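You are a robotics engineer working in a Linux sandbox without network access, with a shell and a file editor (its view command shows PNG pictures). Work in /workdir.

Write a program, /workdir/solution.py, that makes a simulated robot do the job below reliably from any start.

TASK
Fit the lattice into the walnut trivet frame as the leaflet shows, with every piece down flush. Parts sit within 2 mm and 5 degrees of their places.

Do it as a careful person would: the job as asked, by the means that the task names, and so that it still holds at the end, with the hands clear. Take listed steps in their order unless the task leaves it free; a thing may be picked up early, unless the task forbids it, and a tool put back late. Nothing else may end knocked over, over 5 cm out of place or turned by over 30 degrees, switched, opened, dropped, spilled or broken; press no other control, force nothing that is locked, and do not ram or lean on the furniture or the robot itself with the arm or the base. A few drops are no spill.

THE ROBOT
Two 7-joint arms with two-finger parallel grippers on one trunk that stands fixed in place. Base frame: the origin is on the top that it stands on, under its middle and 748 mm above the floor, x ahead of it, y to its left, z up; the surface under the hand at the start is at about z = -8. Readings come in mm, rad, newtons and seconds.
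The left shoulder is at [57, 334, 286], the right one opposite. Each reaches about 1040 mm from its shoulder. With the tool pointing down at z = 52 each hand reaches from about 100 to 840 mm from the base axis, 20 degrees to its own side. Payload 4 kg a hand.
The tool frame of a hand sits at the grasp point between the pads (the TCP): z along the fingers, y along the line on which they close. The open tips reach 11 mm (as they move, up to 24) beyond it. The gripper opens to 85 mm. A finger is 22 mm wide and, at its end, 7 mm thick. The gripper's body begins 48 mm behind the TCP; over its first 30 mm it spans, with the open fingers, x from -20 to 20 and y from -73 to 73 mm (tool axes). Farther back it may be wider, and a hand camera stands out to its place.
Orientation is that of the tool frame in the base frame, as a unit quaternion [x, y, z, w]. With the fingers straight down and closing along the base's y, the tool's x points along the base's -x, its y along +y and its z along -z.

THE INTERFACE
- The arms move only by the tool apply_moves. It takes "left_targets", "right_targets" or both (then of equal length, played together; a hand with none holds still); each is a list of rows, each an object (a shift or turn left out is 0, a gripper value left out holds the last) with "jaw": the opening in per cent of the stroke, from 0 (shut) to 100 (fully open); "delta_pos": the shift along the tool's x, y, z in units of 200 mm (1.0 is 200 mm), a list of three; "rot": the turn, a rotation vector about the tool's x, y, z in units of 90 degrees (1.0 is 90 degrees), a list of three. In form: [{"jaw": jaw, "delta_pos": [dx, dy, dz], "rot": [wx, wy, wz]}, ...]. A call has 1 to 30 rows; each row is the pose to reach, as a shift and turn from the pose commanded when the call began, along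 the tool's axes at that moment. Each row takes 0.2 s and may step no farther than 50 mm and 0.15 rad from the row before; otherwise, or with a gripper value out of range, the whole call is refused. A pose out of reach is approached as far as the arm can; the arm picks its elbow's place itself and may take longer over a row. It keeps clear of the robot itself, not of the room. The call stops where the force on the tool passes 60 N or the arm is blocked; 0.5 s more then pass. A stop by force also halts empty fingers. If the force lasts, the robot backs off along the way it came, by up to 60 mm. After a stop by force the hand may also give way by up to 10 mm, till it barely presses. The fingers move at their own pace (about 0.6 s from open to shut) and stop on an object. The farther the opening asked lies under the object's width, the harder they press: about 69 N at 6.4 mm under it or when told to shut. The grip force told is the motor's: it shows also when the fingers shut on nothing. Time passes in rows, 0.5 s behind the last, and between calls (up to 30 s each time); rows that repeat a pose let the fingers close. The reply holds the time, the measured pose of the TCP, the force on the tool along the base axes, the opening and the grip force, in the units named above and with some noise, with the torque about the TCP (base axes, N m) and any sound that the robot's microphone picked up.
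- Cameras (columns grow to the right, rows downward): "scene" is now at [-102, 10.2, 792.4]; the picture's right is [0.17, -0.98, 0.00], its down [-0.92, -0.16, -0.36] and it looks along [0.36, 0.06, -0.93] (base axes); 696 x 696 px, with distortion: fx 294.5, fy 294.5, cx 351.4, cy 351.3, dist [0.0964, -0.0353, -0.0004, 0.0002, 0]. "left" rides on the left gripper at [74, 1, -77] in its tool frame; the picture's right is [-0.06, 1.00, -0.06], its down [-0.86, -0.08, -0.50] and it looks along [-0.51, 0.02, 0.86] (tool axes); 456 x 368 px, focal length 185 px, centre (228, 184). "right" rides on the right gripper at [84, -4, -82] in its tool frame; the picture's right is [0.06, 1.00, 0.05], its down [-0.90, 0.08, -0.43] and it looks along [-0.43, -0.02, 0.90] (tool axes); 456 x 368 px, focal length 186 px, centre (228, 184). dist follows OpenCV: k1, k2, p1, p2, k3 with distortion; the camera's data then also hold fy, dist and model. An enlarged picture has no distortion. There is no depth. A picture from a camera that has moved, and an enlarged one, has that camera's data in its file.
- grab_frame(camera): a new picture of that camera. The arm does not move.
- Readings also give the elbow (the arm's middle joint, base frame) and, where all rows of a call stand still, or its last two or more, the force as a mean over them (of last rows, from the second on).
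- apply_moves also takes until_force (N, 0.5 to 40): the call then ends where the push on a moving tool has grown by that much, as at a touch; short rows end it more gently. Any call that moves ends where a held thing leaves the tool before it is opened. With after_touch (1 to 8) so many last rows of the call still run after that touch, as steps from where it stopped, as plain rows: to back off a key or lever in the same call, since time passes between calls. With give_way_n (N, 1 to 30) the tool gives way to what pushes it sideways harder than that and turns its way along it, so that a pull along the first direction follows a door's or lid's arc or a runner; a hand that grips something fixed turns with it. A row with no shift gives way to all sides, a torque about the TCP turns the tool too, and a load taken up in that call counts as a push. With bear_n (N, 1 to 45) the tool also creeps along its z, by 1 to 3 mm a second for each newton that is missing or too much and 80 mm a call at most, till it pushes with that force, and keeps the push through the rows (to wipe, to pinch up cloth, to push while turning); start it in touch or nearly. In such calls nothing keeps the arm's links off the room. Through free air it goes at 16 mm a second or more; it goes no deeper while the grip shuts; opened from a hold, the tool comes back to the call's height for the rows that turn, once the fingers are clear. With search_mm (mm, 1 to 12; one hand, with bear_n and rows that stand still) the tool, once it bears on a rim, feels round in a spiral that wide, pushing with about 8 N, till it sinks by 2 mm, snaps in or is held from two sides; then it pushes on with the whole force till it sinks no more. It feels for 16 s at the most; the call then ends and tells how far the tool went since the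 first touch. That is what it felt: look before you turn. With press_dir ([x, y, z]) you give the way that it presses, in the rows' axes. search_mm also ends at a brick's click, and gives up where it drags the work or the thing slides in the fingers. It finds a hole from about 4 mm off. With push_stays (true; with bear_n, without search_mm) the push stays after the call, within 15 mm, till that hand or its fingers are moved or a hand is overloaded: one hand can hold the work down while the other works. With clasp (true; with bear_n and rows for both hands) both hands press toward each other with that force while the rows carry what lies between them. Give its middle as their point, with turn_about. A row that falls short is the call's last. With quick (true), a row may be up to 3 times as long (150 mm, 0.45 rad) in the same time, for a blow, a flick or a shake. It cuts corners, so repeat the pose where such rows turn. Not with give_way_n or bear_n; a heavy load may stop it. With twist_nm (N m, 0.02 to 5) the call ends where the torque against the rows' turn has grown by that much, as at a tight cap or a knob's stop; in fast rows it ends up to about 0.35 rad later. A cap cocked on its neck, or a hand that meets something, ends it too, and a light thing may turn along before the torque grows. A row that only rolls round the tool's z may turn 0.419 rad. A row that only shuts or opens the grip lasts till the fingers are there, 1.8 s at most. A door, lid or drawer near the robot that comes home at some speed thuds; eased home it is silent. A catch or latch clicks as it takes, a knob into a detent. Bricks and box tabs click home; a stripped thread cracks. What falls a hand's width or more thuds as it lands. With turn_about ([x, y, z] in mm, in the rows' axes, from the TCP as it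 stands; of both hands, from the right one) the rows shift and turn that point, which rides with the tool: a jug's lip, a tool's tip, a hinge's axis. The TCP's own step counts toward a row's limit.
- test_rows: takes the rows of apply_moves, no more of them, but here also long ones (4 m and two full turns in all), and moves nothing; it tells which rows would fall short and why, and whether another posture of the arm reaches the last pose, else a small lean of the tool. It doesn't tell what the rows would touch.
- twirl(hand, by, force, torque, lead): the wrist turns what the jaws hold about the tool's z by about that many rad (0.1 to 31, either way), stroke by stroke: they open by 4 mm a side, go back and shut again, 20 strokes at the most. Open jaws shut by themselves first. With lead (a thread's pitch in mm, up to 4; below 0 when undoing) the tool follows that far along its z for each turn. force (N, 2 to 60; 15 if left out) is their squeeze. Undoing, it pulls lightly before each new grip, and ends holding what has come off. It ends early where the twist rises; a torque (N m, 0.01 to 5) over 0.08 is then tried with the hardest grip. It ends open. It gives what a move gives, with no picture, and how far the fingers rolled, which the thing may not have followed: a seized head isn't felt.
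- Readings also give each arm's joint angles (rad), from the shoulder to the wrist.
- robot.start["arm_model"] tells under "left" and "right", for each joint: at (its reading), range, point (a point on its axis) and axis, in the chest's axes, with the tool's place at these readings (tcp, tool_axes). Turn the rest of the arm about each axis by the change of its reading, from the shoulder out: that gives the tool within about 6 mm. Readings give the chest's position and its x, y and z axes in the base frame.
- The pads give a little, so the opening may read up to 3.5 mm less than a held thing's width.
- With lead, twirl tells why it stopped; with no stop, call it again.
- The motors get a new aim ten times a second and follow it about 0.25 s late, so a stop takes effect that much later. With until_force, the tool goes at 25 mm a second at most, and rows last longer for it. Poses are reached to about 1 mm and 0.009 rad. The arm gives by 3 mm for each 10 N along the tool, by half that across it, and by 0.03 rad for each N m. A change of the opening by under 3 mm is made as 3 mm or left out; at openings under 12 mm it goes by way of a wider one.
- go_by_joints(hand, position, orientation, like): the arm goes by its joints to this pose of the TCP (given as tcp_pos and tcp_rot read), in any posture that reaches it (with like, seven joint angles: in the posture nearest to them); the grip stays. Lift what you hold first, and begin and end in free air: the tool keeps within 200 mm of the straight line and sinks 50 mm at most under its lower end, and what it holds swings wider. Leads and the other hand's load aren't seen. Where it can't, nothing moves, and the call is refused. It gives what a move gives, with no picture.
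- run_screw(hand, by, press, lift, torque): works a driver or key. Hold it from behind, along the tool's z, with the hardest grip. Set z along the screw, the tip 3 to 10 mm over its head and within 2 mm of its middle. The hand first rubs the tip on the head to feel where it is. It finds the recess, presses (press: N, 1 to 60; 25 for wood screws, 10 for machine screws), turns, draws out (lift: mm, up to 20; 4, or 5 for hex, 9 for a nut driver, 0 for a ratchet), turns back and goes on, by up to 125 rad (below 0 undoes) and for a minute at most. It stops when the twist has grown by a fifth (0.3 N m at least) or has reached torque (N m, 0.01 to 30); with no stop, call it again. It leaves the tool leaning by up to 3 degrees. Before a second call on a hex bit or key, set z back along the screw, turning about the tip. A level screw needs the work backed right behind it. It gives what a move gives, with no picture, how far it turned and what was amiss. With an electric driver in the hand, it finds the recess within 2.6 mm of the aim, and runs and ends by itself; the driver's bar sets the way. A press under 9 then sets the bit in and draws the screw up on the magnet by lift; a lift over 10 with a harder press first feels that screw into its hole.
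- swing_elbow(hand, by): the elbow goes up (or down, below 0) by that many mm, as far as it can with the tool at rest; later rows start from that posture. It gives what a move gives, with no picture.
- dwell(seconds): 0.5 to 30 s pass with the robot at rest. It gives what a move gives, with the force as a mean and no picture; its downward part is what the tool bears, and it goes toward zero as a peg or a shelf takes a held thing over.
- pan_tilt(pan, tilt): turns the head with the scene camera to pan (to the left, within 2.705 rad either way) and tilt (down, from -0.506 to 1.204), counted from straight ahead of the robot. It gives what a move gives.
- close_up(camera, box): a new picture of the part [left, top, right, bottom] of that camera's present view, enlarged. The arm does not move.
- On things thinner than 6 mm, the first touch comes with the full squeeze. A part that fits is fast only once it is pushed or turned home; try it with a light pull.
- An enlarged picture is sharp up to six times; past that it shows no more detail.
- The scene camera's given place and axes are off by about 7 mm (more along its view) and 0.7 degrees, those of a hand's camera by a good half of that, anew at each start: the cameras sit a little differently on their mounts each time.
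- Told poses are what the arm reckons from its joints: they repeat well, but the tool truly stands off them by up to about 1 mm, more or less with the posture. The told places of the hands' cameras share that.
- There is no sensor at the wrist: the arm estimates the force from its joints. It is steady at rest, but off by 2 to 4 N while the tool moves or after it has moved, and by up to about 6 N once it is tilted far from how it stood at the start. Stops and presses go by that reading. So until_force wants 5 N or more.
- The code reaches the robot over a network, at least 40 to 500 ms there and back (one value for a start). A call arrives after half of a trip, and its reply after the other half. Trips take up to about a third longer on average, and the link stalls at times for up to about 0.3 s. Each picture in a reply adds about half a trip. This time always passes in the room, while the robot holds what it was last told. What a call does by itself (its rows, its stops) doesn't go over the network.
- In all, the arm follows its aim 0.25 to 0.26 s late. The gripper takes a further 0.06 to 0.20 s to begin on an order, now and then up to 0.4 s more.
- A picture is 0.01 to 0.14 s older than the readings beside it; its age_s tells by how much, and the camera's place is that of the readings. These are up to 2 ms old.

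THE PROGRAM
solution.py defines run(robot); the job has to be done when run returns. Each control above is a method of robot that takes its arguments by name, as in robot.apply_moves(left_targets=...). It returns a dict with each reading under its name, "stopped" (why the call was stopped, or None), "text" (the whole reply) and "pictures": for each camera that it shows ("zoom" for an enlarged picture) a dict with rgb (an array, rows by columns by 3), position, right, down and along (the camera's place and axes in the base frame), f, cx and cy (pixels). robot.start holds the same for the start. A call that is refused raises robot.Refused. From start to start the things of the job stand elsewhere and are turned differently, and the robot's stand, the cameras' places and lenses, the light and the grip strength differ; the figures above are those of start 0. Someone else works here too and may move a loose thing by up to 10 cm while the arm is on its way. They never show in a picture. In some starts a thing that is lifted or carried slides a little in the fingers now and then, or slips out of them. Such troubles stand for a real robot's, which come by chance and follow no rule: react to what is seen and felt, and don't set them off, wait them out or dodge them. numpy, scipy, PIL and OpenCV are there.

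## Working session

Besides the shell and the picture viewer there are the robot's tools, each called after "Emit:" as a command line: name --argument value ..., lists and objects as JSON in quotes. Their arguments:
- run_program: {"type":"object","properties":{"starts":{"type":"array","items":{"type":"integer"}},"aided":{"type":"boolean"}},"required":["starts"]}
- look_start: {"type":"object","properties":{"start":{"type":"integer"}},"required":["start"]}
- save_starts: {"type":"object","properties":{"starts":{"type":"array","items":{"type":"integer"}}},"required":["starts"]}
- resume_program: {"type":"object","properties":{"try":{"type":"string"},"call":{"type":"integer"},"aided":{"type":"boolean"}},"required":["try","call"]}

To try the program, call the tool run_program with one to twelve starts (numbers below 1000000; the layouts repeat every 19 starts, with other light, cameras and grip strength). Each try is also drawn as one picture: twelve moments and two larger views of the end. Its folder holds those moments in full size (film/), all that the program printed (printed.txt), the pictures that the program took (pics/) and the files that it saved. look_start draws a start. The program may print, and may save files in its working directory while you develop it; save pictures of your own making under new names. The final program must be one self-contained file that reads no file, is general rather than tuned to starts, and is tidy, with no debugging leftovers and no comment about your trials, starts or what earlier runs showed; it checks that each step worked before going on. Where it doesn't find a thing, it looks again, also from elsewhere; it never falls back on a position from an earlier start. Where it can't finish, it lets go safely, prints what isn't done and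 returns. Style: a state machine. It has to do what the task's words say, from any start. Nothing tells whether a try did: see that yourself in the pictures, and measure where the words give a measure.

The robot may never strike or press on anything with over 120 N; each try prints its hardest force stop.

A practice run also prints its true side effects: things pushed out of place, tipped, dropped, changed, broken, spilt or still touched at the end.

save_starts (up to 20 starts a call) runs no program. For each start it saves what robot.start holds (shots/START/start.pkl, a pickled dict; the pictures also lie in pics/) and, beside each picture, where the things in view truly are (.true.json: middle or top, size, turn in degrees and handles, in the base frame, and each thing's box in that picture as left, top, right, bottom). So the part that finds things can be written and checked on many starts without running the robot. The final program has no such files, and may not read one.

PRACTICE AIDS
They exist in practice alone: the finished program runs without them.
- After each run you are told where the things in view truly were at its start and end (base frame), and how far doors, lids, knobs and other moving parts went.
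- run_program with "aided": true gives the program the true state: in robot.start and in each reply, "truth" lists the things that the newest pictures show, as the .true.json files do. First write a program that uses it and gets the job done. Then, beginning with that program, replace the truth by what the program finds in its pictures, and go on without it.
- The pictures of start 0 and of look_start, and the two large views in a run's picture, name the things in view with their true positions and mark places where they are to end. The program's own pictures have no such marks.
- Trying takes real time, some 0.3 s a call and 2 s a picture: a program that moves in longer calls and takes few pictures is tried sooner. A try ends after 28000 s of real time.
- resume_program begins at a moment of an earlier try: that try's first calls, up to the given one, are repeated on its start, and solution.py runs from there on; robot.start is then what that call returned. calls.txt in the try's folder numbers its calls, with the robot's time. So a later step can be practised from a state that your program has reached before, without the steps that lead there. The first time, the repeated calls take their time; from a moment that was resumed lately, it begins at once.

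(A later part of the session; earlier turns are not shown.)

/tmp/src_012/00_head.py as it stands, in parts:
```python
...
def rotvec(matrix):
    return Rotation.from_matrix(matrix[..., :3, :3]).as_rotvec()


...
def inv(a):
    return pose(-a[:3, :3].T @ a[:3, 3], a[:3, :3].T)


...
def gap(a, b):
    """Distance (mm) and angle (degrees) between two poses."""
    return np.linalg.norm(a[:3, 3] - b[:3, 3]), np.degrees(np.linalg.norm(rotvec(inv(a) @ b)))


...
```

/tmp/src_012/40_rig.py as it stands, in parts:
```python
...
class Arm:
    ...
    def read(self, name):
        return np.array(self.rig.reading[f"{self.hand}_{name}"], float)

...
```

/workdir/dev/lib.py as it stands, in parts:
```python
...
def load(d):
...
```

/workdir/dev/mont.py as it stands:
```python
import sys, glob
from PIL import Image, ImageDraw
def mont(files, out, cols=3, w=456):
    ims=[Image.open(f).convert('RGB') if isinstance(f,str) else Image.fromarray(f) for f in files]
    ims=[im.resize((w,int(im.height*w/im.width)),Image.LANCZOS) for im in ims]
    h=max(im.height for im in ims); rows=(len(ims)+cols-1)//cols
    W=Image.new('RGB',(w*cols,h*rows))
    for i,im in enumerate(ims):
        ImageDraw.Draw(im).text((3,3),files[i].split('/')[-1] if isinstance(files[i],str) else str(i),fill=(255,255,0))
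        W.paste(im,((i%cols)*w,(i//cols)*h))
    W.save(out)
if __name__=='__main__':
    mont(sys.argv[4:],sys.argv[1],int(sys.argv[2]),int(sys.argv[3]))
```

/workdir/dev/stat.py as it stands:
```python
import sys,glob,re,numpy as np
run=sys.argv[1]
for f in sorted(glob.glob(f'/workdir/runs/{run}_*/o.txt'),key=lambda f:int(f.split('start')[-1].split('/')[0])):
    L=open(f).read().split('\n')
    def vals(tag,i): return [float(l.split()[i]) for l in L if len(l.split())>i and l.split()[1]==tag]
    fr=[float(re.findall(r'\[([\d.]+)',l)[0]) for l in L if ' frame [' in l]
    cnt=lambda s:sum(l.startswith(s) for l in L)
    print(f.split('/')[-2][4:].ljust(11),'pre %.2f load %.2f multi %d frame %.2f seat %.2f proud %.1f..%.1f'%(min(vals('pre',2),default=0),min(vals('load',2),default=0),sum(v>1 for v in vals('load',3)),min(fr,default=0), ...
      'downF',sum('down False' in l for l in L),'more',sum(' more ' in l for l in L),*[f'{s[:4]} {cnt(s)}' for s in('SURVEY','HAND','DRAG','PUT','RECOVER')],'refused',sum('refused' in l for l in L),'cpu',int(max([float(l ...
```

Emit:
run_program --starts '[1900,3801,5702,7603,9504,11405]' --aided true

```text
start 1900: the program ran to its end; ended at 934 s after 1143 calls; force stops 0; side effects: none; picture: runs/014_start1900/film.png
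truly, at the start (base frame, mm): long lattice strip middle [498.0, 164.0, 1.0], turned 94.0 degrees; long lattice strip middle [448.0, 364.0, 1.0], turned 110.0 degrees; long lattice strip middle [276.0, 293.0, 10.0], turned 99.0 degrees; long lattice strip middle [326.0, 301.0, 10.0], turned 99.0 degrees; cherry corner brace middle [212.0, -36.0, 1.0], turned 137.0 degrees; cherry corner brace middle [421.0, -142.0, 1.0], turned -3.0 degrees; cherry corner brace middle [231.0, -223.0, 1.0], turned -54.0 degrees; cherry corner brace middle [537.0, -317.0, 1.0], turned -175.0 degrees; red notched brace middle [237.0, -139.0, 10.0], turned -178.0 degrees; red notched brace middle [452.0, -323.0, 10.0], turned 102.0 degrees; trivet leaflet middle [642.0, 6.0, 119.0], turned -81.0 degrees; walnut trivet frame middle [369.0, -5.0, 16.0], turned -83.0 degrees; strip holder middle [251.0, 289.0, 0.0], turned -81.0 degrees; brace holder middle [388.0, -284.0, 0.0], turned -78.0 degrees
truly, at the end (base frame, mm): long lattice strip middle [338.0, -8.0, 18.0], turned 96.0 degrees; long lattice strip middle [400.0, -1.0, 18.0], turned 97.0 degrees; long lattice strip middle [373.0, -35.0, 18.0], turned 7.0 degrees; long lattice strip middle [366.0, 26.0, 18.0], turned 7.0 degrees; cherry corner brace middle [315.0, -73.0, 18.0], turned -39.0 degrees; cherry corner brace middle [301.0, 50.0, 18.0], turned 52.0 degrees; cherry corner brace middle [439.0, -59.0, 18.0], turned 52.0 degrees; cherry corner brace middle [424.0, 65.0, 18.0], turned -38.0 degrees; red notched brace middle [369.0, -4.0, 18.0], turned 142.0 degrees; red notched brace middle [369.0, -4.0, 18.0], turned -129.0 degrees
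The far lower strip is in.
The near lower strip is in.
The left upper strip is in.
The right upper strip is in.
INSERT: the part slipped out of the fingers
The lower red brace is in.
INSERT: the part slipped out of the fingers
The upper red brace is in.
The far left corner brace is in.
INSERT: the part slipped out of the fingers
The far right corner brace is in.
The near left corner brace is in.
The near right corner brace is in.
Done: every piece is in and down flush.

start 3801: the program ran to its end; ended at 1398 s after 1261 calls; force stops 0; side effects: none; picture: runs/014_start3801/film.png
truly, at the start (base frame, mm): long lattice strip middle [180.0, 26.0, 6.0], turned -73.0 degrees; long lattice strip middle [505.0, 283.0, 6.0], turned 79.0 degrees; long lattice strip middle [339.0, 316.0, 15.0], turned 110.0 degrees; long lattice strip middle [390.0, 335.0, 15.0], turned 110.0 degrees; cherry corner brace middle [192.0, -357.0, 6.0], turned -144.0 degrees; cherry corner brace middle [451.0, -219.0, 11.0], turned -138.0 degrees; cherry corner brace middle [120.0, -126.0, 6.0], turned 116.0 degrees; cherry corner brace middle [500.0, -355.0, 6.0], turned -170.0 degrees; red notched brace middle [192.0, -127.0, 6.0], turned -89.0 degrees; red notched brace middle [395.0, -356.0, 15.0], turned 88.0 degrees; brace holder middle [338.0, -298.0, 4.0], turned -92.0 degrees; trivet leaflet middle [664.0, 21.0, 136.0], turned -87.0 degrees; walnut trivet frame middle [358.0, -15.0, 21.0], turned -88.0 degrees; strip holder middle [314.0, 307.0, 4.0], turned -70.0 degrees
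truly, at the end (base frame, mm): 
The far lower strip is in.
The near lower strip is in.
The left upper strip is in.
The right upper strip is in.
The lower red brace is in.
The upper red brace is in.
INSERT: the part slipped out of the fingers
The far left corner brace is in.
INSERT: the part slipped out of the fingers
The far right corner brace is in.
The near left corner brace is in.
PICK: the fingers didn't close on the part
INSERT: the part slipped out of the fingers
The near right corner brace is in.
Done: every piece is in and down flush.

start 5702: the program ran to its end; ended at 918 s after 1000 calls; force stops 0; side effects: none; picture: runs/014_start5702/film.png
truly, at the start (base frame, mm): long lattice strip middle [202.0, 387.0, 5.0], turned 33.0 degrees; long lattice strip middle [57.0, 155.0, 0.0], turned -108.0 degrees; long lattice strip middle [354.0, 324.0, 8.0], turned 81.0 degrees; long lattice strip middle [401.0, 317.0, 8.0], turned 81.0 degrees; cherry corner brace middle [126.0, 211.0, 0.0], turned -101.0 degrees; cherry corner brace middle [101.0, -195.0, 0.0], turned -119.0 degrees; cherry corner brace middle [339.0, -129.0, 5.0], turned 28.0 degrees; cherry corner brace middle [116.0, -21.0, 0.0], turned -13.0 degrees; red notched brace middle [342.0, -62.0, 0.0], turned 170.0 degrees; red notched brace middle [299.0, -242.0, 8.0], turned 91.0 degrees; trivet leaflet middle [534.0, -25.0, 114.0], turned -103.0 degrees; walnut trivet frame middle [277.0, 92.0, 13.0], turned -93.0 degrees; brace holder middle [247.0, -194.0, -2.0], turned -89.0 degrees; strip holder middle [331.0, 328.0, -2.0], turned -99.0 degrees
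truly, at the end (base frame, mm): long lattice strip middle [247.0, 94.0, 16.0], turned -93.0 degrees; long lattice strip middle [305.0, 91.0, 16.0], turned -93.0 degrees; long lattice strip middle [275.0, 63.0, 16.0], turned -3.0 degrees; long lattice strip middle [278.0, 121.0, 16.0], turned -3.0 degrees; cherry corner brace middle [126.0, 211.0, 0.0], turned -101.0 degrees; cherry corner brace middle [101.0, -195.0, 0.0], turned -119.0 degrees; cherry corner brace middle [339.0, -129.0, 5.0], turned 28.0 degrees; cherry corner brace middle [116.0, -21.0, 0.0], turned -13.0 degrees; red notched brace middle [276.0, 92.0, 16.0], turned 132.0 degrees; red notched brace middle [267.0, 119.0, 27.0], turned 45.0 degrees; walnut trivet frame middle [276.0, 92.0, 13.0], turned -93.0 degrees; strip holder middle [331.0, 328.0, -2.0], turned -99.0 degrees; trivet leaflet middle [534.0, -25.0, 114.0], turned -103.0 degrees; brace holder middle [247.0, -194.0, -2.0], turned -89.0 degrees
INSERT: the part slipped out of the fingers
The far lower strip is in.
The near lower strip is in.
INSERT: the part slipped out of the fingers
The left upper strip is in.
INSERT: the part slipped out of the fingers
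The right upper strip is in.
The lower red brace is in.
INSERT: the part slipped out of the fingers
PUT_DOWN: there is no clear spot for the part
PUT_DOWN: there is no clear spot for the part
PUT_DOWN: there is no clear spot for the part
PUT_DOWN: there is no clear spot for the part
PUT_DOWN: there is no clear spot for the part
PUT_DOWN: there is no clear spot for the part
PUT_DOWN: there is no clear spot for the part
PUT_DOWN: there is no clear spot for the part
PUT_DOWN: there is no clear spot for the part
PUT_DOWN: there is no clear spot for the part
PUT_DOWN: there is no clear spot for the part
PUT_DOWN: there is no clear spot for the part
PUT_DOWN: there is no clear spot for the part
PUT_DOWN: there is no clear spot for the part
PUT_DOWN: there is no clear spot for the part
PUT_DOWN: there is no clear spot for the part
PUT_DOWN: there is no clear spot for the part
PUT_DOWN: there is no clear spot for the part
PUT_DOWN: there is no clear spot for the part
PUT_DOWN: there is no clear spot for the part
PUT_DOWN: there is no clear spot for the part
PUT_DOWN: there is no clear spot for the part
PUT_DOWN: there is no clear spot for the part
PUT_DOWN: there is no clear spot for the part
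PUT_DOWN: there is no clear spot for the part
PUT_DOWN: there is no clear spot for the part
PUT_DOWN: there is no clear spot for the part
PUT_DOWN: there is no clear spot for the part
PUT_DOWN: there is no clear spot for the part
PUT_DOWN: there is no clear spot for the part
FINISH: there is no clear spot for the part
Not done: upper red brace, far left corner brace, far right corner brace, near left corner brace, near right corner brace.

start 7603: the program ran to its end; ended at 1178 s after 1184 calls; force stops 0; side effects: none; picture: runs/014_start7603/film.png
truly, at the start (base frame, mm): long lattice strip middle [471.0, 367.0, 2.0], turned 106.0 degrees; long lattice strip middle [188.0, 157.0, -4.0], turned 82.0 degrees; long lattice strip middle [344.0, 340.0, 12.0], turned 93.0 degrees; long lattice strip middle [395.0, 343.0, 12.0], turned 93.0 degrees; cherry corner brace middle [239.0, -62.0, 15.0], turned -165.0 degrees; cherry corner brace middle [492.0, -114.0, 2.0], turned -138.0 degrees; cherry corner brace middle [115.0, -170.0, 2.0], turned 86.0 degrees; cherry corner brace middle [236.0, -160.0, 2.0], turned 159.0 degrees; red notched brace middle [353.0, -128.0, 12.0], turned -165.0 degrees; red notched brace middle [436.0, -226.0, 12.0], turned 101.0 degrees; brace holder middle [371.0, -185.0, 1.0], turned -79.0 degrees; walnut trivet frame middle [354.0, 65.0, 17.0], turned -87.0 degrees; trivet leaflet middle [644.0, 87.0, 128.0], turned -89.0 degrees; strip holder middle [318.0, 339.0, 1.0], turned -87.0 degrees
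truly, at the end (base frame, mm): 
The far lower strip is in.
INSERT: the part slipped out of the fingers
The near lower strip is in.
The left upper strip is in.
INSERT: the part slipped out of the fingers
The right upper strip is in.
The lower red brace is in.
The upper red brace is in.
The far left corner brace is in.
The far right corner brace is in.
The near left corner brace is in.
INSERT: the part slipped out of the fingers
The near right corner brace is in.
Done: every piece is in and down flush.

start 9504: the program ran to its end; ended at 1286 s after 1194 calls; force stops 0; side effects: none; picture: runs/014_start9504/film.png
truly, at the start (base frame, mm): long lattice strip middle [215.0, 147.0, 3.0], turned -95.0 degrees; long lattice strip middle [333.0, 167.0, 12.0], turned 91.0 degrees; long lattice strip middle [382.0, 168.0, 12.0], turned 91.0 degrees; long lattice strip middle [430.0, 169.0, 12.0], turned 91.0 degrees; cherry corner brace middle [174.0, -362.0, 3.0], turned -100.0 degrees; cherry corner brace middle [499.0, -161.0, 15.0], turned 83.0 degrees; cherry corner brace middle [396.0, -249.0, 3.0], turned 153.0 degrees; cherry corner brace middle [270.0, -419.0, 3.0], turned 107.0 degrees; red notched brace middle [203.0, -168.0, 3.0], turned 39.0 degrees; red notched brace middle [463.0, -457.0, 12.0], turned 98.0 degrees; trivet leaflet middle [653.0, 16.0, 131.0], turned -77.0 degrees; brace holder middle [404.0, -414.0, 2.0], turned -82.0 degrees; strip holder middle [358.0, 167.0, 2.0], turned -89.0 degrees; walnut trivet frame middle [374.0, -83.0, 17.0], turned -86.0 degrees
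truly, at the end (base frame, mm): long lattice strip middle [344.0, -84.0, 20.0], turned -86.0 degrees; long lattice strip middle [403.0, -80.0, 20.0], turned 94.0 degrees; long lattice strip middle [372.0, -52.0, 20.0], turned 4.0 degrees; long lattice strip middle [375.0, -112.0, 20.0], turned 4.0 degrees; cherry corner brace middle [317.0, -146.0, 20.0], turned 138.0 degrees; cherry corner brace middle [310.0, -26.0, 20.0], turned 49.0 degrees; cherry corner brace middle [430.0, -18.0, 20.0], turned 139.0 degrees; cherry corner brace middle [437.0, -138.0, 20.0], turned 49.0 degrees; red notched brace middle [374.0, -82.0, 20.0], turned 139.0 degrees; red notched brace middle [374.0, -82.0, 20.0], turned 49.0 degrees; brace holder middle [403.0, -414.0, 2.0], turned -82.0 degrees
INSERT: the part slipped out of the fingers
The far lower strip is in.
The near lower strip is in.
INSERT: the part slipped out of the fingers
The left upper strip is in.
The right upper strip is in.
The lower red brace is in.
The upper red brace is in.
The far left corner brace is in.
The far right corner brace is in.
The near left corner brace is in.
INSERT: the part slipped out of the fingers
The near right corner brace is in.
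Done: every piece is in and down flush.

start 11405: the program ran to its end; ended at 692 s after 749 calls; force stops 0; side effects: none; picture: runs/014_start11405/film.png
truly, at the start (base frame, mm): long lattice strip middle [119.0, 148.0, 4.0], turned -20.0 degrees; long lattice strip middle [543.0, 173.0, 4.0], turned 103.0 degrees; long lattice strip middle [270.0, 274.0, 14.0], turned 99.0 degrees; long lattice strip middle [321.0, 282.0, 14.0], turned 99.0 degrees; cherry corner brace middle [248.0, -355.0, 13.0], turned -162.0 degrees; cherry corner brace middle [226.0, -57.0, 4.0], turned -70.0 degrees; cherry corner brace middle [328.0, -427.0, -2.0], turned -162.0 degrees; cherry corner brace middle [175.0, -127.0, -2.0], turned 96.0 degrees; red notched brace middle [513.0, -341.0, 4.0], turned -38.0 degrees; red notched brace middle [392.0, -350.0, 14.0], turned 90.0 degrees; walnut trivet frame middle [375.0, -24.0, 19.0], turned -90.0 degrees; brace holder middle [335.0, -296.0, 3.0], turned -90.0 degrees; trivet leaflet middle [677.0, -152.0, 125.0], turned -92.0 degrees; strip holder middle [245.0, 270.0, 3.0], turned -81.0 degrees
truly, at the end (base frame, mm): long lattice strip middle [406.0, -24.0, 22.0], turned -90.0 degrees; long lattice strip middle [342.0, -23.0, 22.0], turned -90.0 degrees; long lattice strip middle [375.0, 8.0, 22.0], turned 180.0 degrees; long lattice strip middle [374.0, -56.0, 22.0], turned 0.0 degrees; cherry corner brace middle [248.0, -355.0, 13.0], turned -162.0 degrees; cherry corner brace middle [226.0, -57.0, 4.0], turned -70.0 degrees; cherry corner brace middle [328.0, -427.0, -2.0], turned -162.0 degrees; cherry corner brace middle [175.0, -127.0, -2.0], turned 96.0 degrees; red notched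 brace middle [362.0, -40.0, 29.0], turned 72.0 degrees; red notched brace middle [392.0, -350.0, 14.0], turned 90.0 degrees; walnut trivet frame middle [375.0, -24.0, 19.0], turned -90.0 degrees; brace holder middle [335.0, -296.0, 3.0], turned -90.0 degrees; trivet leaflet middle [677.0, -152.0, 125.0], turned -92.0 degrees; strip holder middle [245.0, 270.0, 3.0], turned -81.0 degrees
INSERT: the part slipped out of the fingers
PUT_DOWN: there is no clear spot for the part
The far lower strip is in.
The near lower strip is in.
The left upper strip is in.
PRESS: the right upper strip isn't seen in its place
The right upper strip is in.
INSERT: the part slipped out of the fingers
PUT_DOWN: there is no clear spot for the part
PUT_DOWN: there is no clear spot for the part
PUT_DOWN: there is no clear spot for the part
PUT_DOWN: there is no clear spot for the part
PUT_DOWN: there is no clear spot for the part
PUT_DOWN: there is no clear spot for the part
PUT_DOWN: there is no clear spot for the part
PUT_DOWN: there is no clear spot for the part
PUT_DOWN: there is no clear spot for the part
PUT_DOWN: there is no clear spot for the part
PUT_DOWN: there is no clear spot for the part
PUT_DOWN: there is no clear spot for the part
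PUT_DOWN: there is no clear spot for the part
PUT_DOWN: there is no clear spot for the part
PUT_DOWN: there is no clear spot for the part
PUT_DOWN: there is no clear spot for the part
PUT_DOWN: there is no clear spot for the part
PUT_DOWN: there is no clear spot for the part
PUT_DOWN: there is no clear spot for the part
PUT_DOWN: there is no clear spot for the part
PUT_DOWN: there is no clear spot for the part
PUT_DOWN: there is no clear spot for the part
PUT_DOWN: there is no clear spot for the part
PUT_DOWN: there is no clear spot for the part
PUT_DOWN: there is no clear spot for the part
PUT_DOWN: there is no clear spot for the part
PUT_DOWN: there is no clear spot for the part
PUT_DOWN: there is no clear spot for the part
PUT_DOWN: there is no clear spot for the part
PUT_DOWN: there is no clear spot for the part
FINISH: there is no clear spot for the part
Not done: lower red brace, upper red brace, far left corner brace, far right corner brace, near left corner brace, near right corner brace.
```

```bash
cd /workdir; python3 dev/stat.py 014; for s in 5702 11405; do echo == $s; grep -v "^    " runs/014_start$s/o.txt | grep -m1 -B22 "no clear spot" | cut -c1-170; done; grep -B32 -A8 "isn't seen in its place" runs/014_start11405/o.txt | cut -c1-170;  grep -h " seated " runs/014_*/o.txt | awk '{print $4}' | sort -n | tr '\n' ' '
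```

```text
start1900   pre 0.76 load 0.72 multi 1 frame 0.69 seat 0.80 proud -0.3..0.2 downF 0 more 0 SURV 8 HAND 2 DRAG 0 PUT 3 RECO 3 refused 0 cpu 9
start3801   pre 0.79 load 0.73 multi 0 frame 0.67 seat 0.76 proud -0.4..0.2 downF 0 more 1 SURV 9 HAND 3 DRAG 0 PUT 3 RECO 4 refused 0 cpu 45
start5702   pre 0.86 load 0.69 multi 1 frame 0.75 seat 0.83 proud -0.2..0.1 downF 3 more 0 SURV 8 HAND 1 DRAG 0 PUT 34 RECO 33 refused 0 cpu 19
start7603   pre 0.74 load 0.74 multi 0 frame 0.72 seat 0.78 proud -0.3..0.2 downF 3 more 0 SURV 8 HAND 2 DRAG 0 PUT 3 RECO 3 refused 0 cpu 22
start9504   pre 0.79 load 0.73 multi 1 frame 0.70 seat 0.81 proud -0.6..0.3 downF 0 more 4 SURV 8 HAND 1 DRAG 0 PUT 3 RECO 3 refused 0 cpu 100
start11405  pre 0.82 load 0.76 multi 0 frame 0.71 seat 0.19 proud 0.0..17.8 downF 1 more 0 SURV 5 HAND 1 DRAG 0 PUT 33 RECO 33 refused 0 cpu 10
== 5702
  093 seated 0.83 -0.10 <-0.1 -0.1 0.2|-0.0 0.2 -0.5> F [-1.  2. -1.] w 0.0
CHOOSE t=814
  -> upper red brace left [ 299. -242.    8.] cost 0.2 off 0 lean -0 w 6 open 20
PICK t=814
  094 pre 0.88 <0.4 0.2 0.1|0.5 -0.3 0.0> F [1. 1. 2.] w 20.0
  095 at <-0.1 -0.0 0.4|0.1 -0.0 -0.1> F [1. 0. 2.] w 20.0
INSPECT t=839
  096 load 0.84 1 <-0.2 -0.3 0.0|-0.3 -0.6 0.0> F [-0.  0.  2.] w 5.7
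SABOTAGE upper red brace
RECOVER t=847
SURVEY t=848
  097 survey [0.75 0.68 0.75] 5 F [-1. -1.  1.] w 84.8
  parts c[ 338 -129    5] c[115 -21   0] c[ 100 -195    0] c[126 211   0] r[267 119  27]
  cpu 19
CHOOSE t=855
  -> upper red brace left [267. 119.  27.] cost 5.5 off -22 lean -15 w 18 open 32
PICK t=855
  099 pre 0.87 <0.1 -0.6 0.5|-0.1 -0.2 0.4> F [0. 1. 1.] w 32.4
  100 at <0.6 0.3 2.9|-0.1 0.1 0.3> F [0. 1. 2.] w 32.4
INSPECT t=903
  101 load 0.80 1 <-0.3 -0.4 0.3|0.3 0.0 0.5> F [-0.  1.  1.] w 18.1
PUT_DOWN t=903
  !! Setback('there is no clear spot for the part') 
== 11405
  cpu 7
CHOOSE t=91
  -> far lower strip left [543. 173.   4.] cost 0.2 off 0 lean -0 w 6 open 20
PICK t=91
  003 pre 0.89 <0.3 0.0 -0.4|-0.8 0.0 0.0> F [ 1. -1.  2.] w 20.3
  004 at <0.0 0.3 0.3|-0.1 -0.3 -0.2> F [ 1. -1. -0.] w 20.3
INSPECT t=139
  005 load 0.88 1 <-0.1 0.8 0.3|-0.6 -0.0 0.0> F [1. 0. 2.] w 5.9
SABOTAGE far lower strip
RECOVER t=146
SURVEY t=148
  006 survey [0.79 0.82 0.84] 10 F [ 1. -2.  2.] w 85.0
  parts s[270 273  13] s[119 148   4] s[321 282  13] c[ 248 -355   12] c[226 -57   4] s[385 -22  25] r[ 392 -350   13] c[ 328 -427   -3] r[ 513 -341    4] c[ 176 -128   -
  cpu 6
CHOOSE t=154
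  -> far lower strip left [385. -22.  25.] cost 4.4 off 46 lean -0 w 20 open 34
PICK t=154
  008 pre 0.93 <0.4 -0.1 -0.0|-0.4 -0.1 -0.1> F [ 2. -1. -0.] w 33.6
  009 at <0.2 -0.2 3.3|0.1 0.0 0.1> F [ 0. -0.  1.] w 33.6
INSPECT t=194
  010 load 0.82 1 <-0.4 -0.4 -0.2|-0.1 0.1 0.1> F [ 2.  1. -0.] w 19.6
PUT_DOWN t=194
  !! Setback('there is no clear spot for the part') 
PICK t=395
  040 pre 0.95 <0.3 0.1 -0.2|-0.8 0.1 -0.1> F [ 0. -0.  1.] w 19.9
  041 at <0.5 -0.5 0.0|-0.2 -0.1 -0.2> F [ 0. -0.  1.] w 19.9
INSPECT t=410
  042 load 0.95 1 <-0.3 -0.8 0.3|-0.3 -0.1 -0.2> F [-2. -0. -1.] w 5.9
INSERT t=410
  043 frame [0.84 0.69 0.77] <-0.2 0.0 0.3|0.0 -0.1 -0.0> F [-1.  0.  1.] w 5.9
  044 load 0.84 1 <0.5 0.4 -0.9|0.5 -0.0 -0.0> F [-1.  0.  1.] w 5.9
  045 down True <-0.0 0.0 -0.5|0.0 0.0 0.0> <0.4 -0.2 -0.7|0.1 0.1 -0.1> F [-1. -2.  2.] w 5.9
PRESS t=429
  046 press <-0.4 0.4 -0.7|-0.0 -0.1 0.1> F [-0.  0.  2.] w 0.0
  047 press <-0.1 0.1 -0.6|-0.0 -0.1 0.1> F [-1. -1.  1.] w 0.0
  048 press <0.5 -0.3 -0.8|-0.0 -0.1 -0.0> F [-0.  1. -0.] w 0.0
  049 frame [0.71 0.76] <0.2 -0.0 0.2|0.0 -0.1 -0.0> F [-1. -1. -2.] w 0.0
  050 seated 0.95 0.10 <-0.6 0.3 0.0|0.0 -0.1 -0.1> F [-1. -1. -2.] w 0.0
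CHOOSE t=450
  -> right upper strip right [321. 282.  13.] cost 0.1 off 0 lean 0 w 6 open 20
PICK t=450
  051 pre 0.96 <0.2 0.2 0.4|-0.7 0.0 -0.0> F [-2. -1. -1.] w 19.9
  052 at <0.0 -0.1 0.1|0.2 -0.2 0.3> F [0. 1. 1.] w 19.9
INSPECT t=466
  053 load 0.93 1 <0.3 -0.0 -0.3|-0.1 0.1 0.3> F [-1. -0. -2.] w 5.9
INSERT t=466
  054 frame [0.81 0.69 0.73] <0.4 -0.2 -0.2|0.1 0.0 0.0> F [-0.  1.  0.] w 5.9
  055 load 0.81 1 <-0.6 -0.1 -0.8|-0.1 0.0 -0.1> F [-0.  1.  0.] w 5.9
  056 down True <0.0 -0.0 -0.5|0.0 0.0 0.0> <0.1 -0.3 -0.9|-0.0 0.1 -0.2> F [0. 0. 5.] w 5.9
PRESS t=484
  057 press <-0.2 0.4 -0.6|0.1 0.1 -0.0> F [-1. -0.  1.] w 0.0
  058 press <-0.1 0.3 -0.4|0.2 0.1 -0.0> F [-0. -0. -0.] w 0.0
  059 press <0.3 -0.4 -18.4|0.2 0.3 -0.1> F [-1. -1.  0.] w 0.0
  060 frame [0.73 0.71] <0.4 0.2 0.3|0.0 0.0 -0.1> F [-1. -0. -2.] w 0.0
  061 seated 0.19 17.80 <-0.7 -0.7 0.0|-0.0 0.2 -0.5> F [-1. -0. -2.] w 0.0
  !! Setback("the right upper strip isn't seen in its place") 
RECOVER t=504
SURVEY t=504
     go_by_joints ['heard: thud']
  062 survey [0.78 0.8  0.83] 7 F [ 1. -1. -2.] w 85.0
  parts s[ 440 -469    4] c[226 -57   4] c[ 248 -355   12] r[ 392 -350   13] c[ 328 -427   -3] r[ 513 -341    4] c[ 176 -128   -3]
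  cpu 8
CHOOSE t=513
  -> right upper strip right [ 440. -469.    4.] cost 0.2 off 0 lean -0 w 6 open 20
-0.60 -0.40 -0.30 -0.30 -0.30 -0.20 -0.20 -0.20 -0.20 -0.20 -0.20 -0.20 -0.10 -0.10 -0.10 -0.10 -0.10 -0.10 -0.10 -0.10 -0.10 0.00 0.00 0.00 0.00 0.00 0.00 0.00 0.00 0.00 0.00 0.00 0.10 0.10 0.10 0.10 0.10 0.10 0.10 0.10 0.10 0.10 0.10 0.20 0.20 0.20 0.20 0.20 0.30 17.80 
```

```bash
cd /workdir && python3 dev/mont.py pics/m.png 1 1500 runs/014_start11405/n055_load.jpg runs/014_start11405/n061_seated.jpg
```

```text
(no output)
```

View /workdir/pics/m.png

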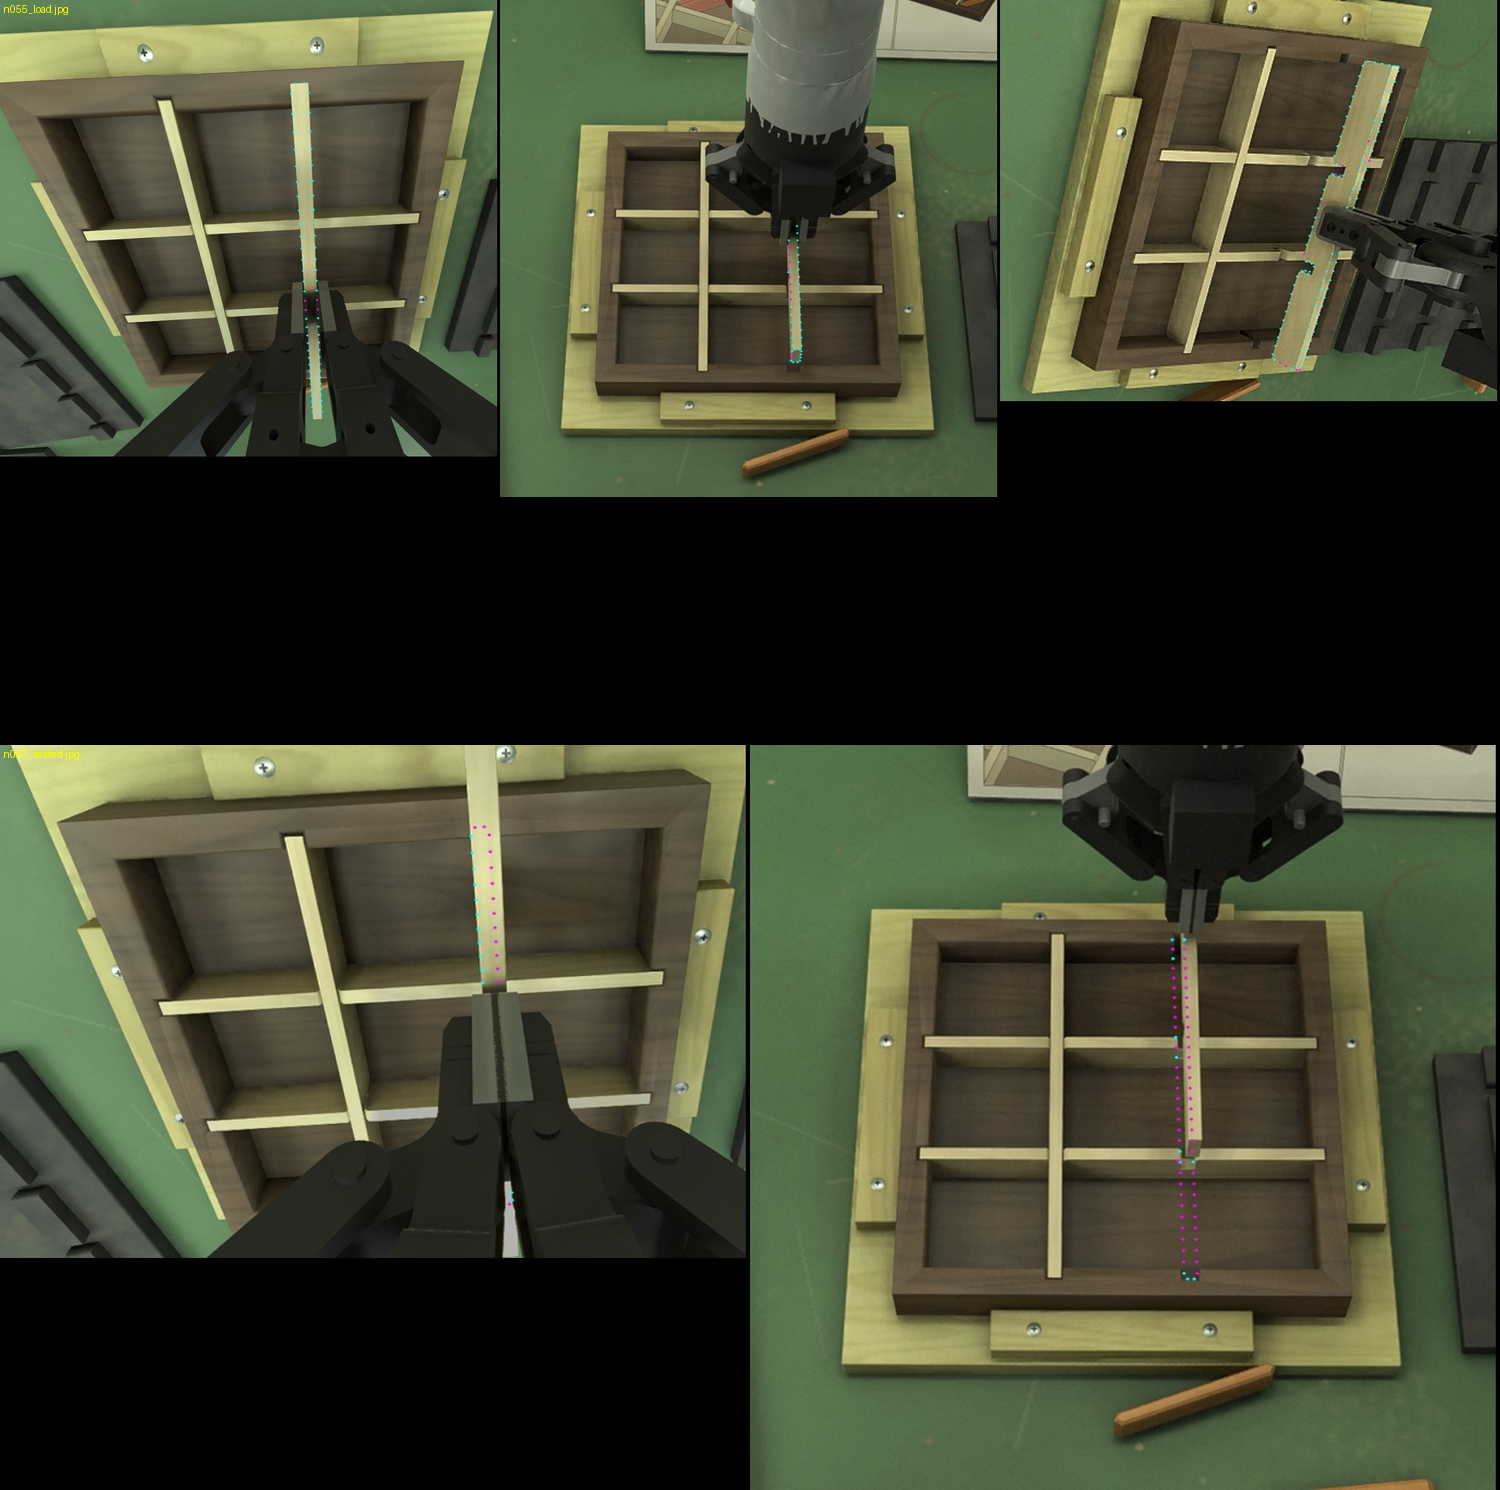

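```bash
cd /workdir && grep -B8 -A14 -m1 " more " runs/014_start9504/o.txt | cut -c1-170; echo; grep -B8 -A14 "didn't close" runs/014_start3801/o.txt | cut -c1-170; echo;  grep -B3 -A6 " more " runs/014_start3801/o.txt | cut -c1-170; grep -h -B3 -A3 "down False" runs/014_*/o.txt | cut -c1-150
```

```text
  117 pre 0.87 <0.6 -1.1 -0.1|0.3 -0.1 0.1> F [-0.  0.  2.] w 22.8
  118 at <-0.1 0.2 0.2|-0.1 -0.2 0.2> F [-2. -1.  1.] w 22.8
INSPECT t=881
  119 load 0.78 1 <-0.4 -0.1 1.1|0.5 0.4 -0.6> F [-2. -1. -1.] w 6.0
SABOTAGE near right corner brace
RECOVER t=891
SURVEY t=892
  120 survey [0.78 0.79 0.79] 1 F [-3. -1. -1.] w 84.8
  121 more 1 F [-0.  0.  1.] w 84.8
  122 more 1 F [-1. -1. -1.] w 84.8
  123 more 1 F [-1. -1. -1.] w 84.8
  124 more 1 F [-1. -1. -2.] w 84.8
  parts c[ 308 -159   27]
  cpu 100
CHOOSE t=1064
  -> near right corner brace left [ 308. -159.   27.] cost 5.5 off -22 lean -15 w 18 open 32
PICK t=1064
  126 pre 0.83 <0.3 0.1 0.9|-1.9 0.1 -0.1> F [1. 0. 0.] w 32.4
  127 at <0.3 -0.2 2.7|-0.1 -0.0 -0.2> F [0. 0. 1.] w 32.4
INSPECT t=1106
  128 load 0.77 1 <-0.7 0.2 0.2|-0.1 0.0 0.0> F [ 0. -0. -1.] w 18.5
PUT_DOWN t=1106
SURVEY t=1118

  119 press <-0.6 0.5 -0.2|-0.0 0.2 0.0> F [-0. -1.  3.] w 0.0
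  120 frame [0.69 0.74] <-0.2 -0.5 0.5|0.0 -0.0 -0.4> F [ 0. -1.  1.] w 0.0
  121 seated 0.85 -0.40 <-0.4 0.2 -0.1|-0.1 0.2 0.2> F [ 0. -1.  1.] w 0.0
CHOOSE t=1015
  -> near right corner brace right [ 524. -280.   -1.] cost 4.6 off -31 lean 0 w 20 open 34
PICK t=1015
  122 pre 0.83 <0.9 0.3 -0.1|0.5 0.1 0.2> F [-0.  1.  2.] w 34.3
  123 at <0.3 -0.1 1.2|-0.1 -0.2 0.1> F [-0.  2.  8.] w 34.8
  !! Setback("the fingers didn't close on the part") 
RECOVER t=1045
SURVEY t=1047
  124 survey [0.71 0.76 0.76] 1 F [ 2.  2. -0.] w 85.3
  parts c[ 488 -362   -1]
  cpu 11
CHOOSE t=1053
  -> near right corner brace right [ 488. -362.   -1.] cost 5.3 off 31 lean 0 w 20 open 34
PICK t=1053
  126 pre 0.86 <0.2 0.2 0.0|0.8 -0.1 0.2> F [-1.  1.  2.] w 33.5
  127 at <-0.1 -0.6 1.4|-0.0 -0.1 0.0> F [0. 2. 7.] w 33.5
INSPECT t=1101
  128 load 0.84 1 <-0.3 -0.5 -1.5|-0.0 -0.8 -0.6> F [0. 1. 1.] w 20.3
HAND_OVER t=1101
  129 meet <507.1 -80.1 89.5|-23.7 76.5 160.3> <-6.2 0.0 26.2|0.0 165.0 0.0> <31.7 21.6 -0.1|90.1 1.0 -0.2> F [0. 1. 1.] w 20.3

RECOVER t=491
SURVEY t=492
  070 survey [0.75 0.74 0.73] 4 F [ 2.  2. -1.] w 84.8
  071 more 4 F [ 2.  2. -0.] w 84.8
  parts c[ 120 -126    5] c[ 192 -357    5] c[ 500 -355    5] c[371  44  31]
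  cpu 45
CHOOSE t=561
  -> far left corner brace right [371.  44.  31.] cost 6.6 off 14 lean 0 w 20 open 27
PICK t=561
  073 pre 0.86 <0.1 0.5 -0.4|0.2 0.1 -0.3> F [0. 1. 2.] w 26.8
INSERT t=557
  067 frame [0.84 0.7  0.74] <0.2 0.1 0.1|0.1 0.0 -0.1> F [-0.  0.  1.] w 5.9
  068 load 0.78 1 <0.5 0.3 -1.6|0.1 -0.1 0.1> F [-0.  0.  1.] w 5.9
  069 down False <-0.0 -0.0 -0.5|0.0 0.0 0.0> <0.1 -0.2 -8.7|-0.0 0.0 0.3> F [-1.  0.  1.] w 5.9
  070 down True <-0.0 -0.0 -0.5|0.0 0.0 0.0> <-1.4 -0.3 -0.7|-0.0 0.0 0.3> F [-1.  0.  2.] w 5.9
PRESS t=576
  071 press <-0.4 -0.2 -0.5|-0.1 -0.1 0.0> F [ 0. -1.  2.] w 0.0
--
INSERT t=728
  073 frame [0.81 0.79 0.73] <0.0 0.3 -0.1|-0.1 -0.1 -0.0> F [-2.  2. -1.] w 5.7
  074 load 0.75 1 <0.0 0.1 -0.2|0.1 0.2 -0.1> F [-2.  2. -1.] w 5.7
  075 down False <0.0 -0.0 -0.5|0.0 0.0 0.0> <-0.2 -0.0 -16.4|-0.1 -0.1 -0.2> F [-1.  1.  0.] w 5.7
  076 down False <0.0 -0.0 -0.5|0.0 0.0 0.0> <-1.1 0.1 -16.7|-0.2 -0.1 -0.2> F [-1.  1. -0.] w 5.7
  077 down False <0.0 -0.0 -0.5|0.0 0.0 0.0> <1.7 -0.1 -17.3|-0.1 -0.1 -0.2> F [-1.  2.  0.] w 5.7
  078 down True <0.0 -0.0 -0.5|0.0 0.0 0.0> <0.1 -1.5 -0.3|-0.1 -0.1 -0.2> F [-1.  2. -0.] w 5.7
PRESS t=753
  079 press <0.4 0.1 -0.0|-0.2 0.2 0.1> F [-1.  0.  1.] w 0.0
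--
INSERT t=627
  063 frame [0.89 0.72 0.77] <-0.2 -0.2 0.3|-0.0 0.0 0.0> F [ 2.  1. -0.] w 5.9
  064 load 0.93 1 <-0.9 -0.2 1.5|0.3 -0.1 0.1> F [ 2.  1. -0.] w 5.9
  065 down False <0.0 -0.0 -0.5|0.0 0.0 0.0> <0.4 0.3 -15.6|-0.0 0.3 -0.0> F [0. 2. 0.] w 5.9
  066 down False <0.0 -0.0 -0.5|0.0 0.0 0.0> <1.0 -0.4 -11.5|-0.0 0.3 -0.0> F [-0.  1.  4.] w 5.9
  067 down False <0.0 -0.0 -0.5|0.0 0.0 0.0> <-1.4 0.1 -4.9|-0.1 -0.4 0.1> F [-0.  1.  3.] w 5.9
PRESS t=651
  068 press <0.3 0.1 0.3|-0.0 0.2 0.0> F [-0.  2.  2.] w 0.0
  069 press <0.6 0.4 0.2|-0.0 0.0 -0.1> F [0. 2. 2.] w 0.0
```

```bash
cd /workdir && cat > /tmp/a.py <<'E'
exec(open('/workdir/dev/lib.py').read())
for a,b in (('014_start3801/n122_pre','014_start3801/n125_scene'),('012_start22/n023_pre','012_start22/n027_scene'),('012_start5/n112_pre','012_start5/n116_scene')):
    A=pickle.load(open('runs/'+a+'.pkl','rb')); B=pickle.load(open('runs/'+b+'.pkl','rb'))
    for k,p in B['loose']:
        if min(gap(p,q)[0] for _,q in A['loose'])>4:
            r=inv(A['end'])@p; print(a,k,r[:3,3],np.degrees(rotvec(r)))
E
python3 /tmp/a.py; grep -B3 -A3 " 023 pre" runs/012_start22/o.txt | cut -c1-150; grep -n "10[34][0-9]\.[0-9] " runs/014_start3801/calls.txt | cut -c1-200 | head -30
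```

```text
014_start3801/n122_pre cherry [-61.03  -1.21  66.09] [-0.66  0.6  -0.3 ]
012_start22/n023_pre strip [12.62  1.16 56.39] [ 0.52 -0.04  0.05]
012_start5/n112_pre cherry [ 0.66  0.1  -4.11] [   0.08 -178.4    -2.09]
CHOOSE t=273
  -> near lower strip right [187. 157.  -3.] cost 4.3 off -46 lean 0 w 19 open 33
PICK t=273
  023 pre 0.93 <-0.4 0.0 -0.2|-0.6 -0.0 -0.0> F [ 1. -1. -1.] w 32.8
  024 touch <0.0 0.4 2.2|-0.1 -0.1 -0.2> F [ 1. -0.  1.] w 32.8
  025 at <-0.3 0.4 1.5|-0.1 -0.1 -0.2> F [ 1.  0. -1.] w 32.8
  !! Setback("the fingers didn't close on the part") 
897:897 1030.8 s apply_moves
898:898 1035.5 s go_by_joints
899:899 1035.8 s close_up
900:900 1036.1 s close_up
901:901 1037.5 s apply_moves
902:902 1039.3 s apply_moves
903:903 1041.3 s apply_moves
904:904 1042.9 s apply_moves
905:905 1044.9 s apply_moves
906:906 1047.2 s apply_moves
```

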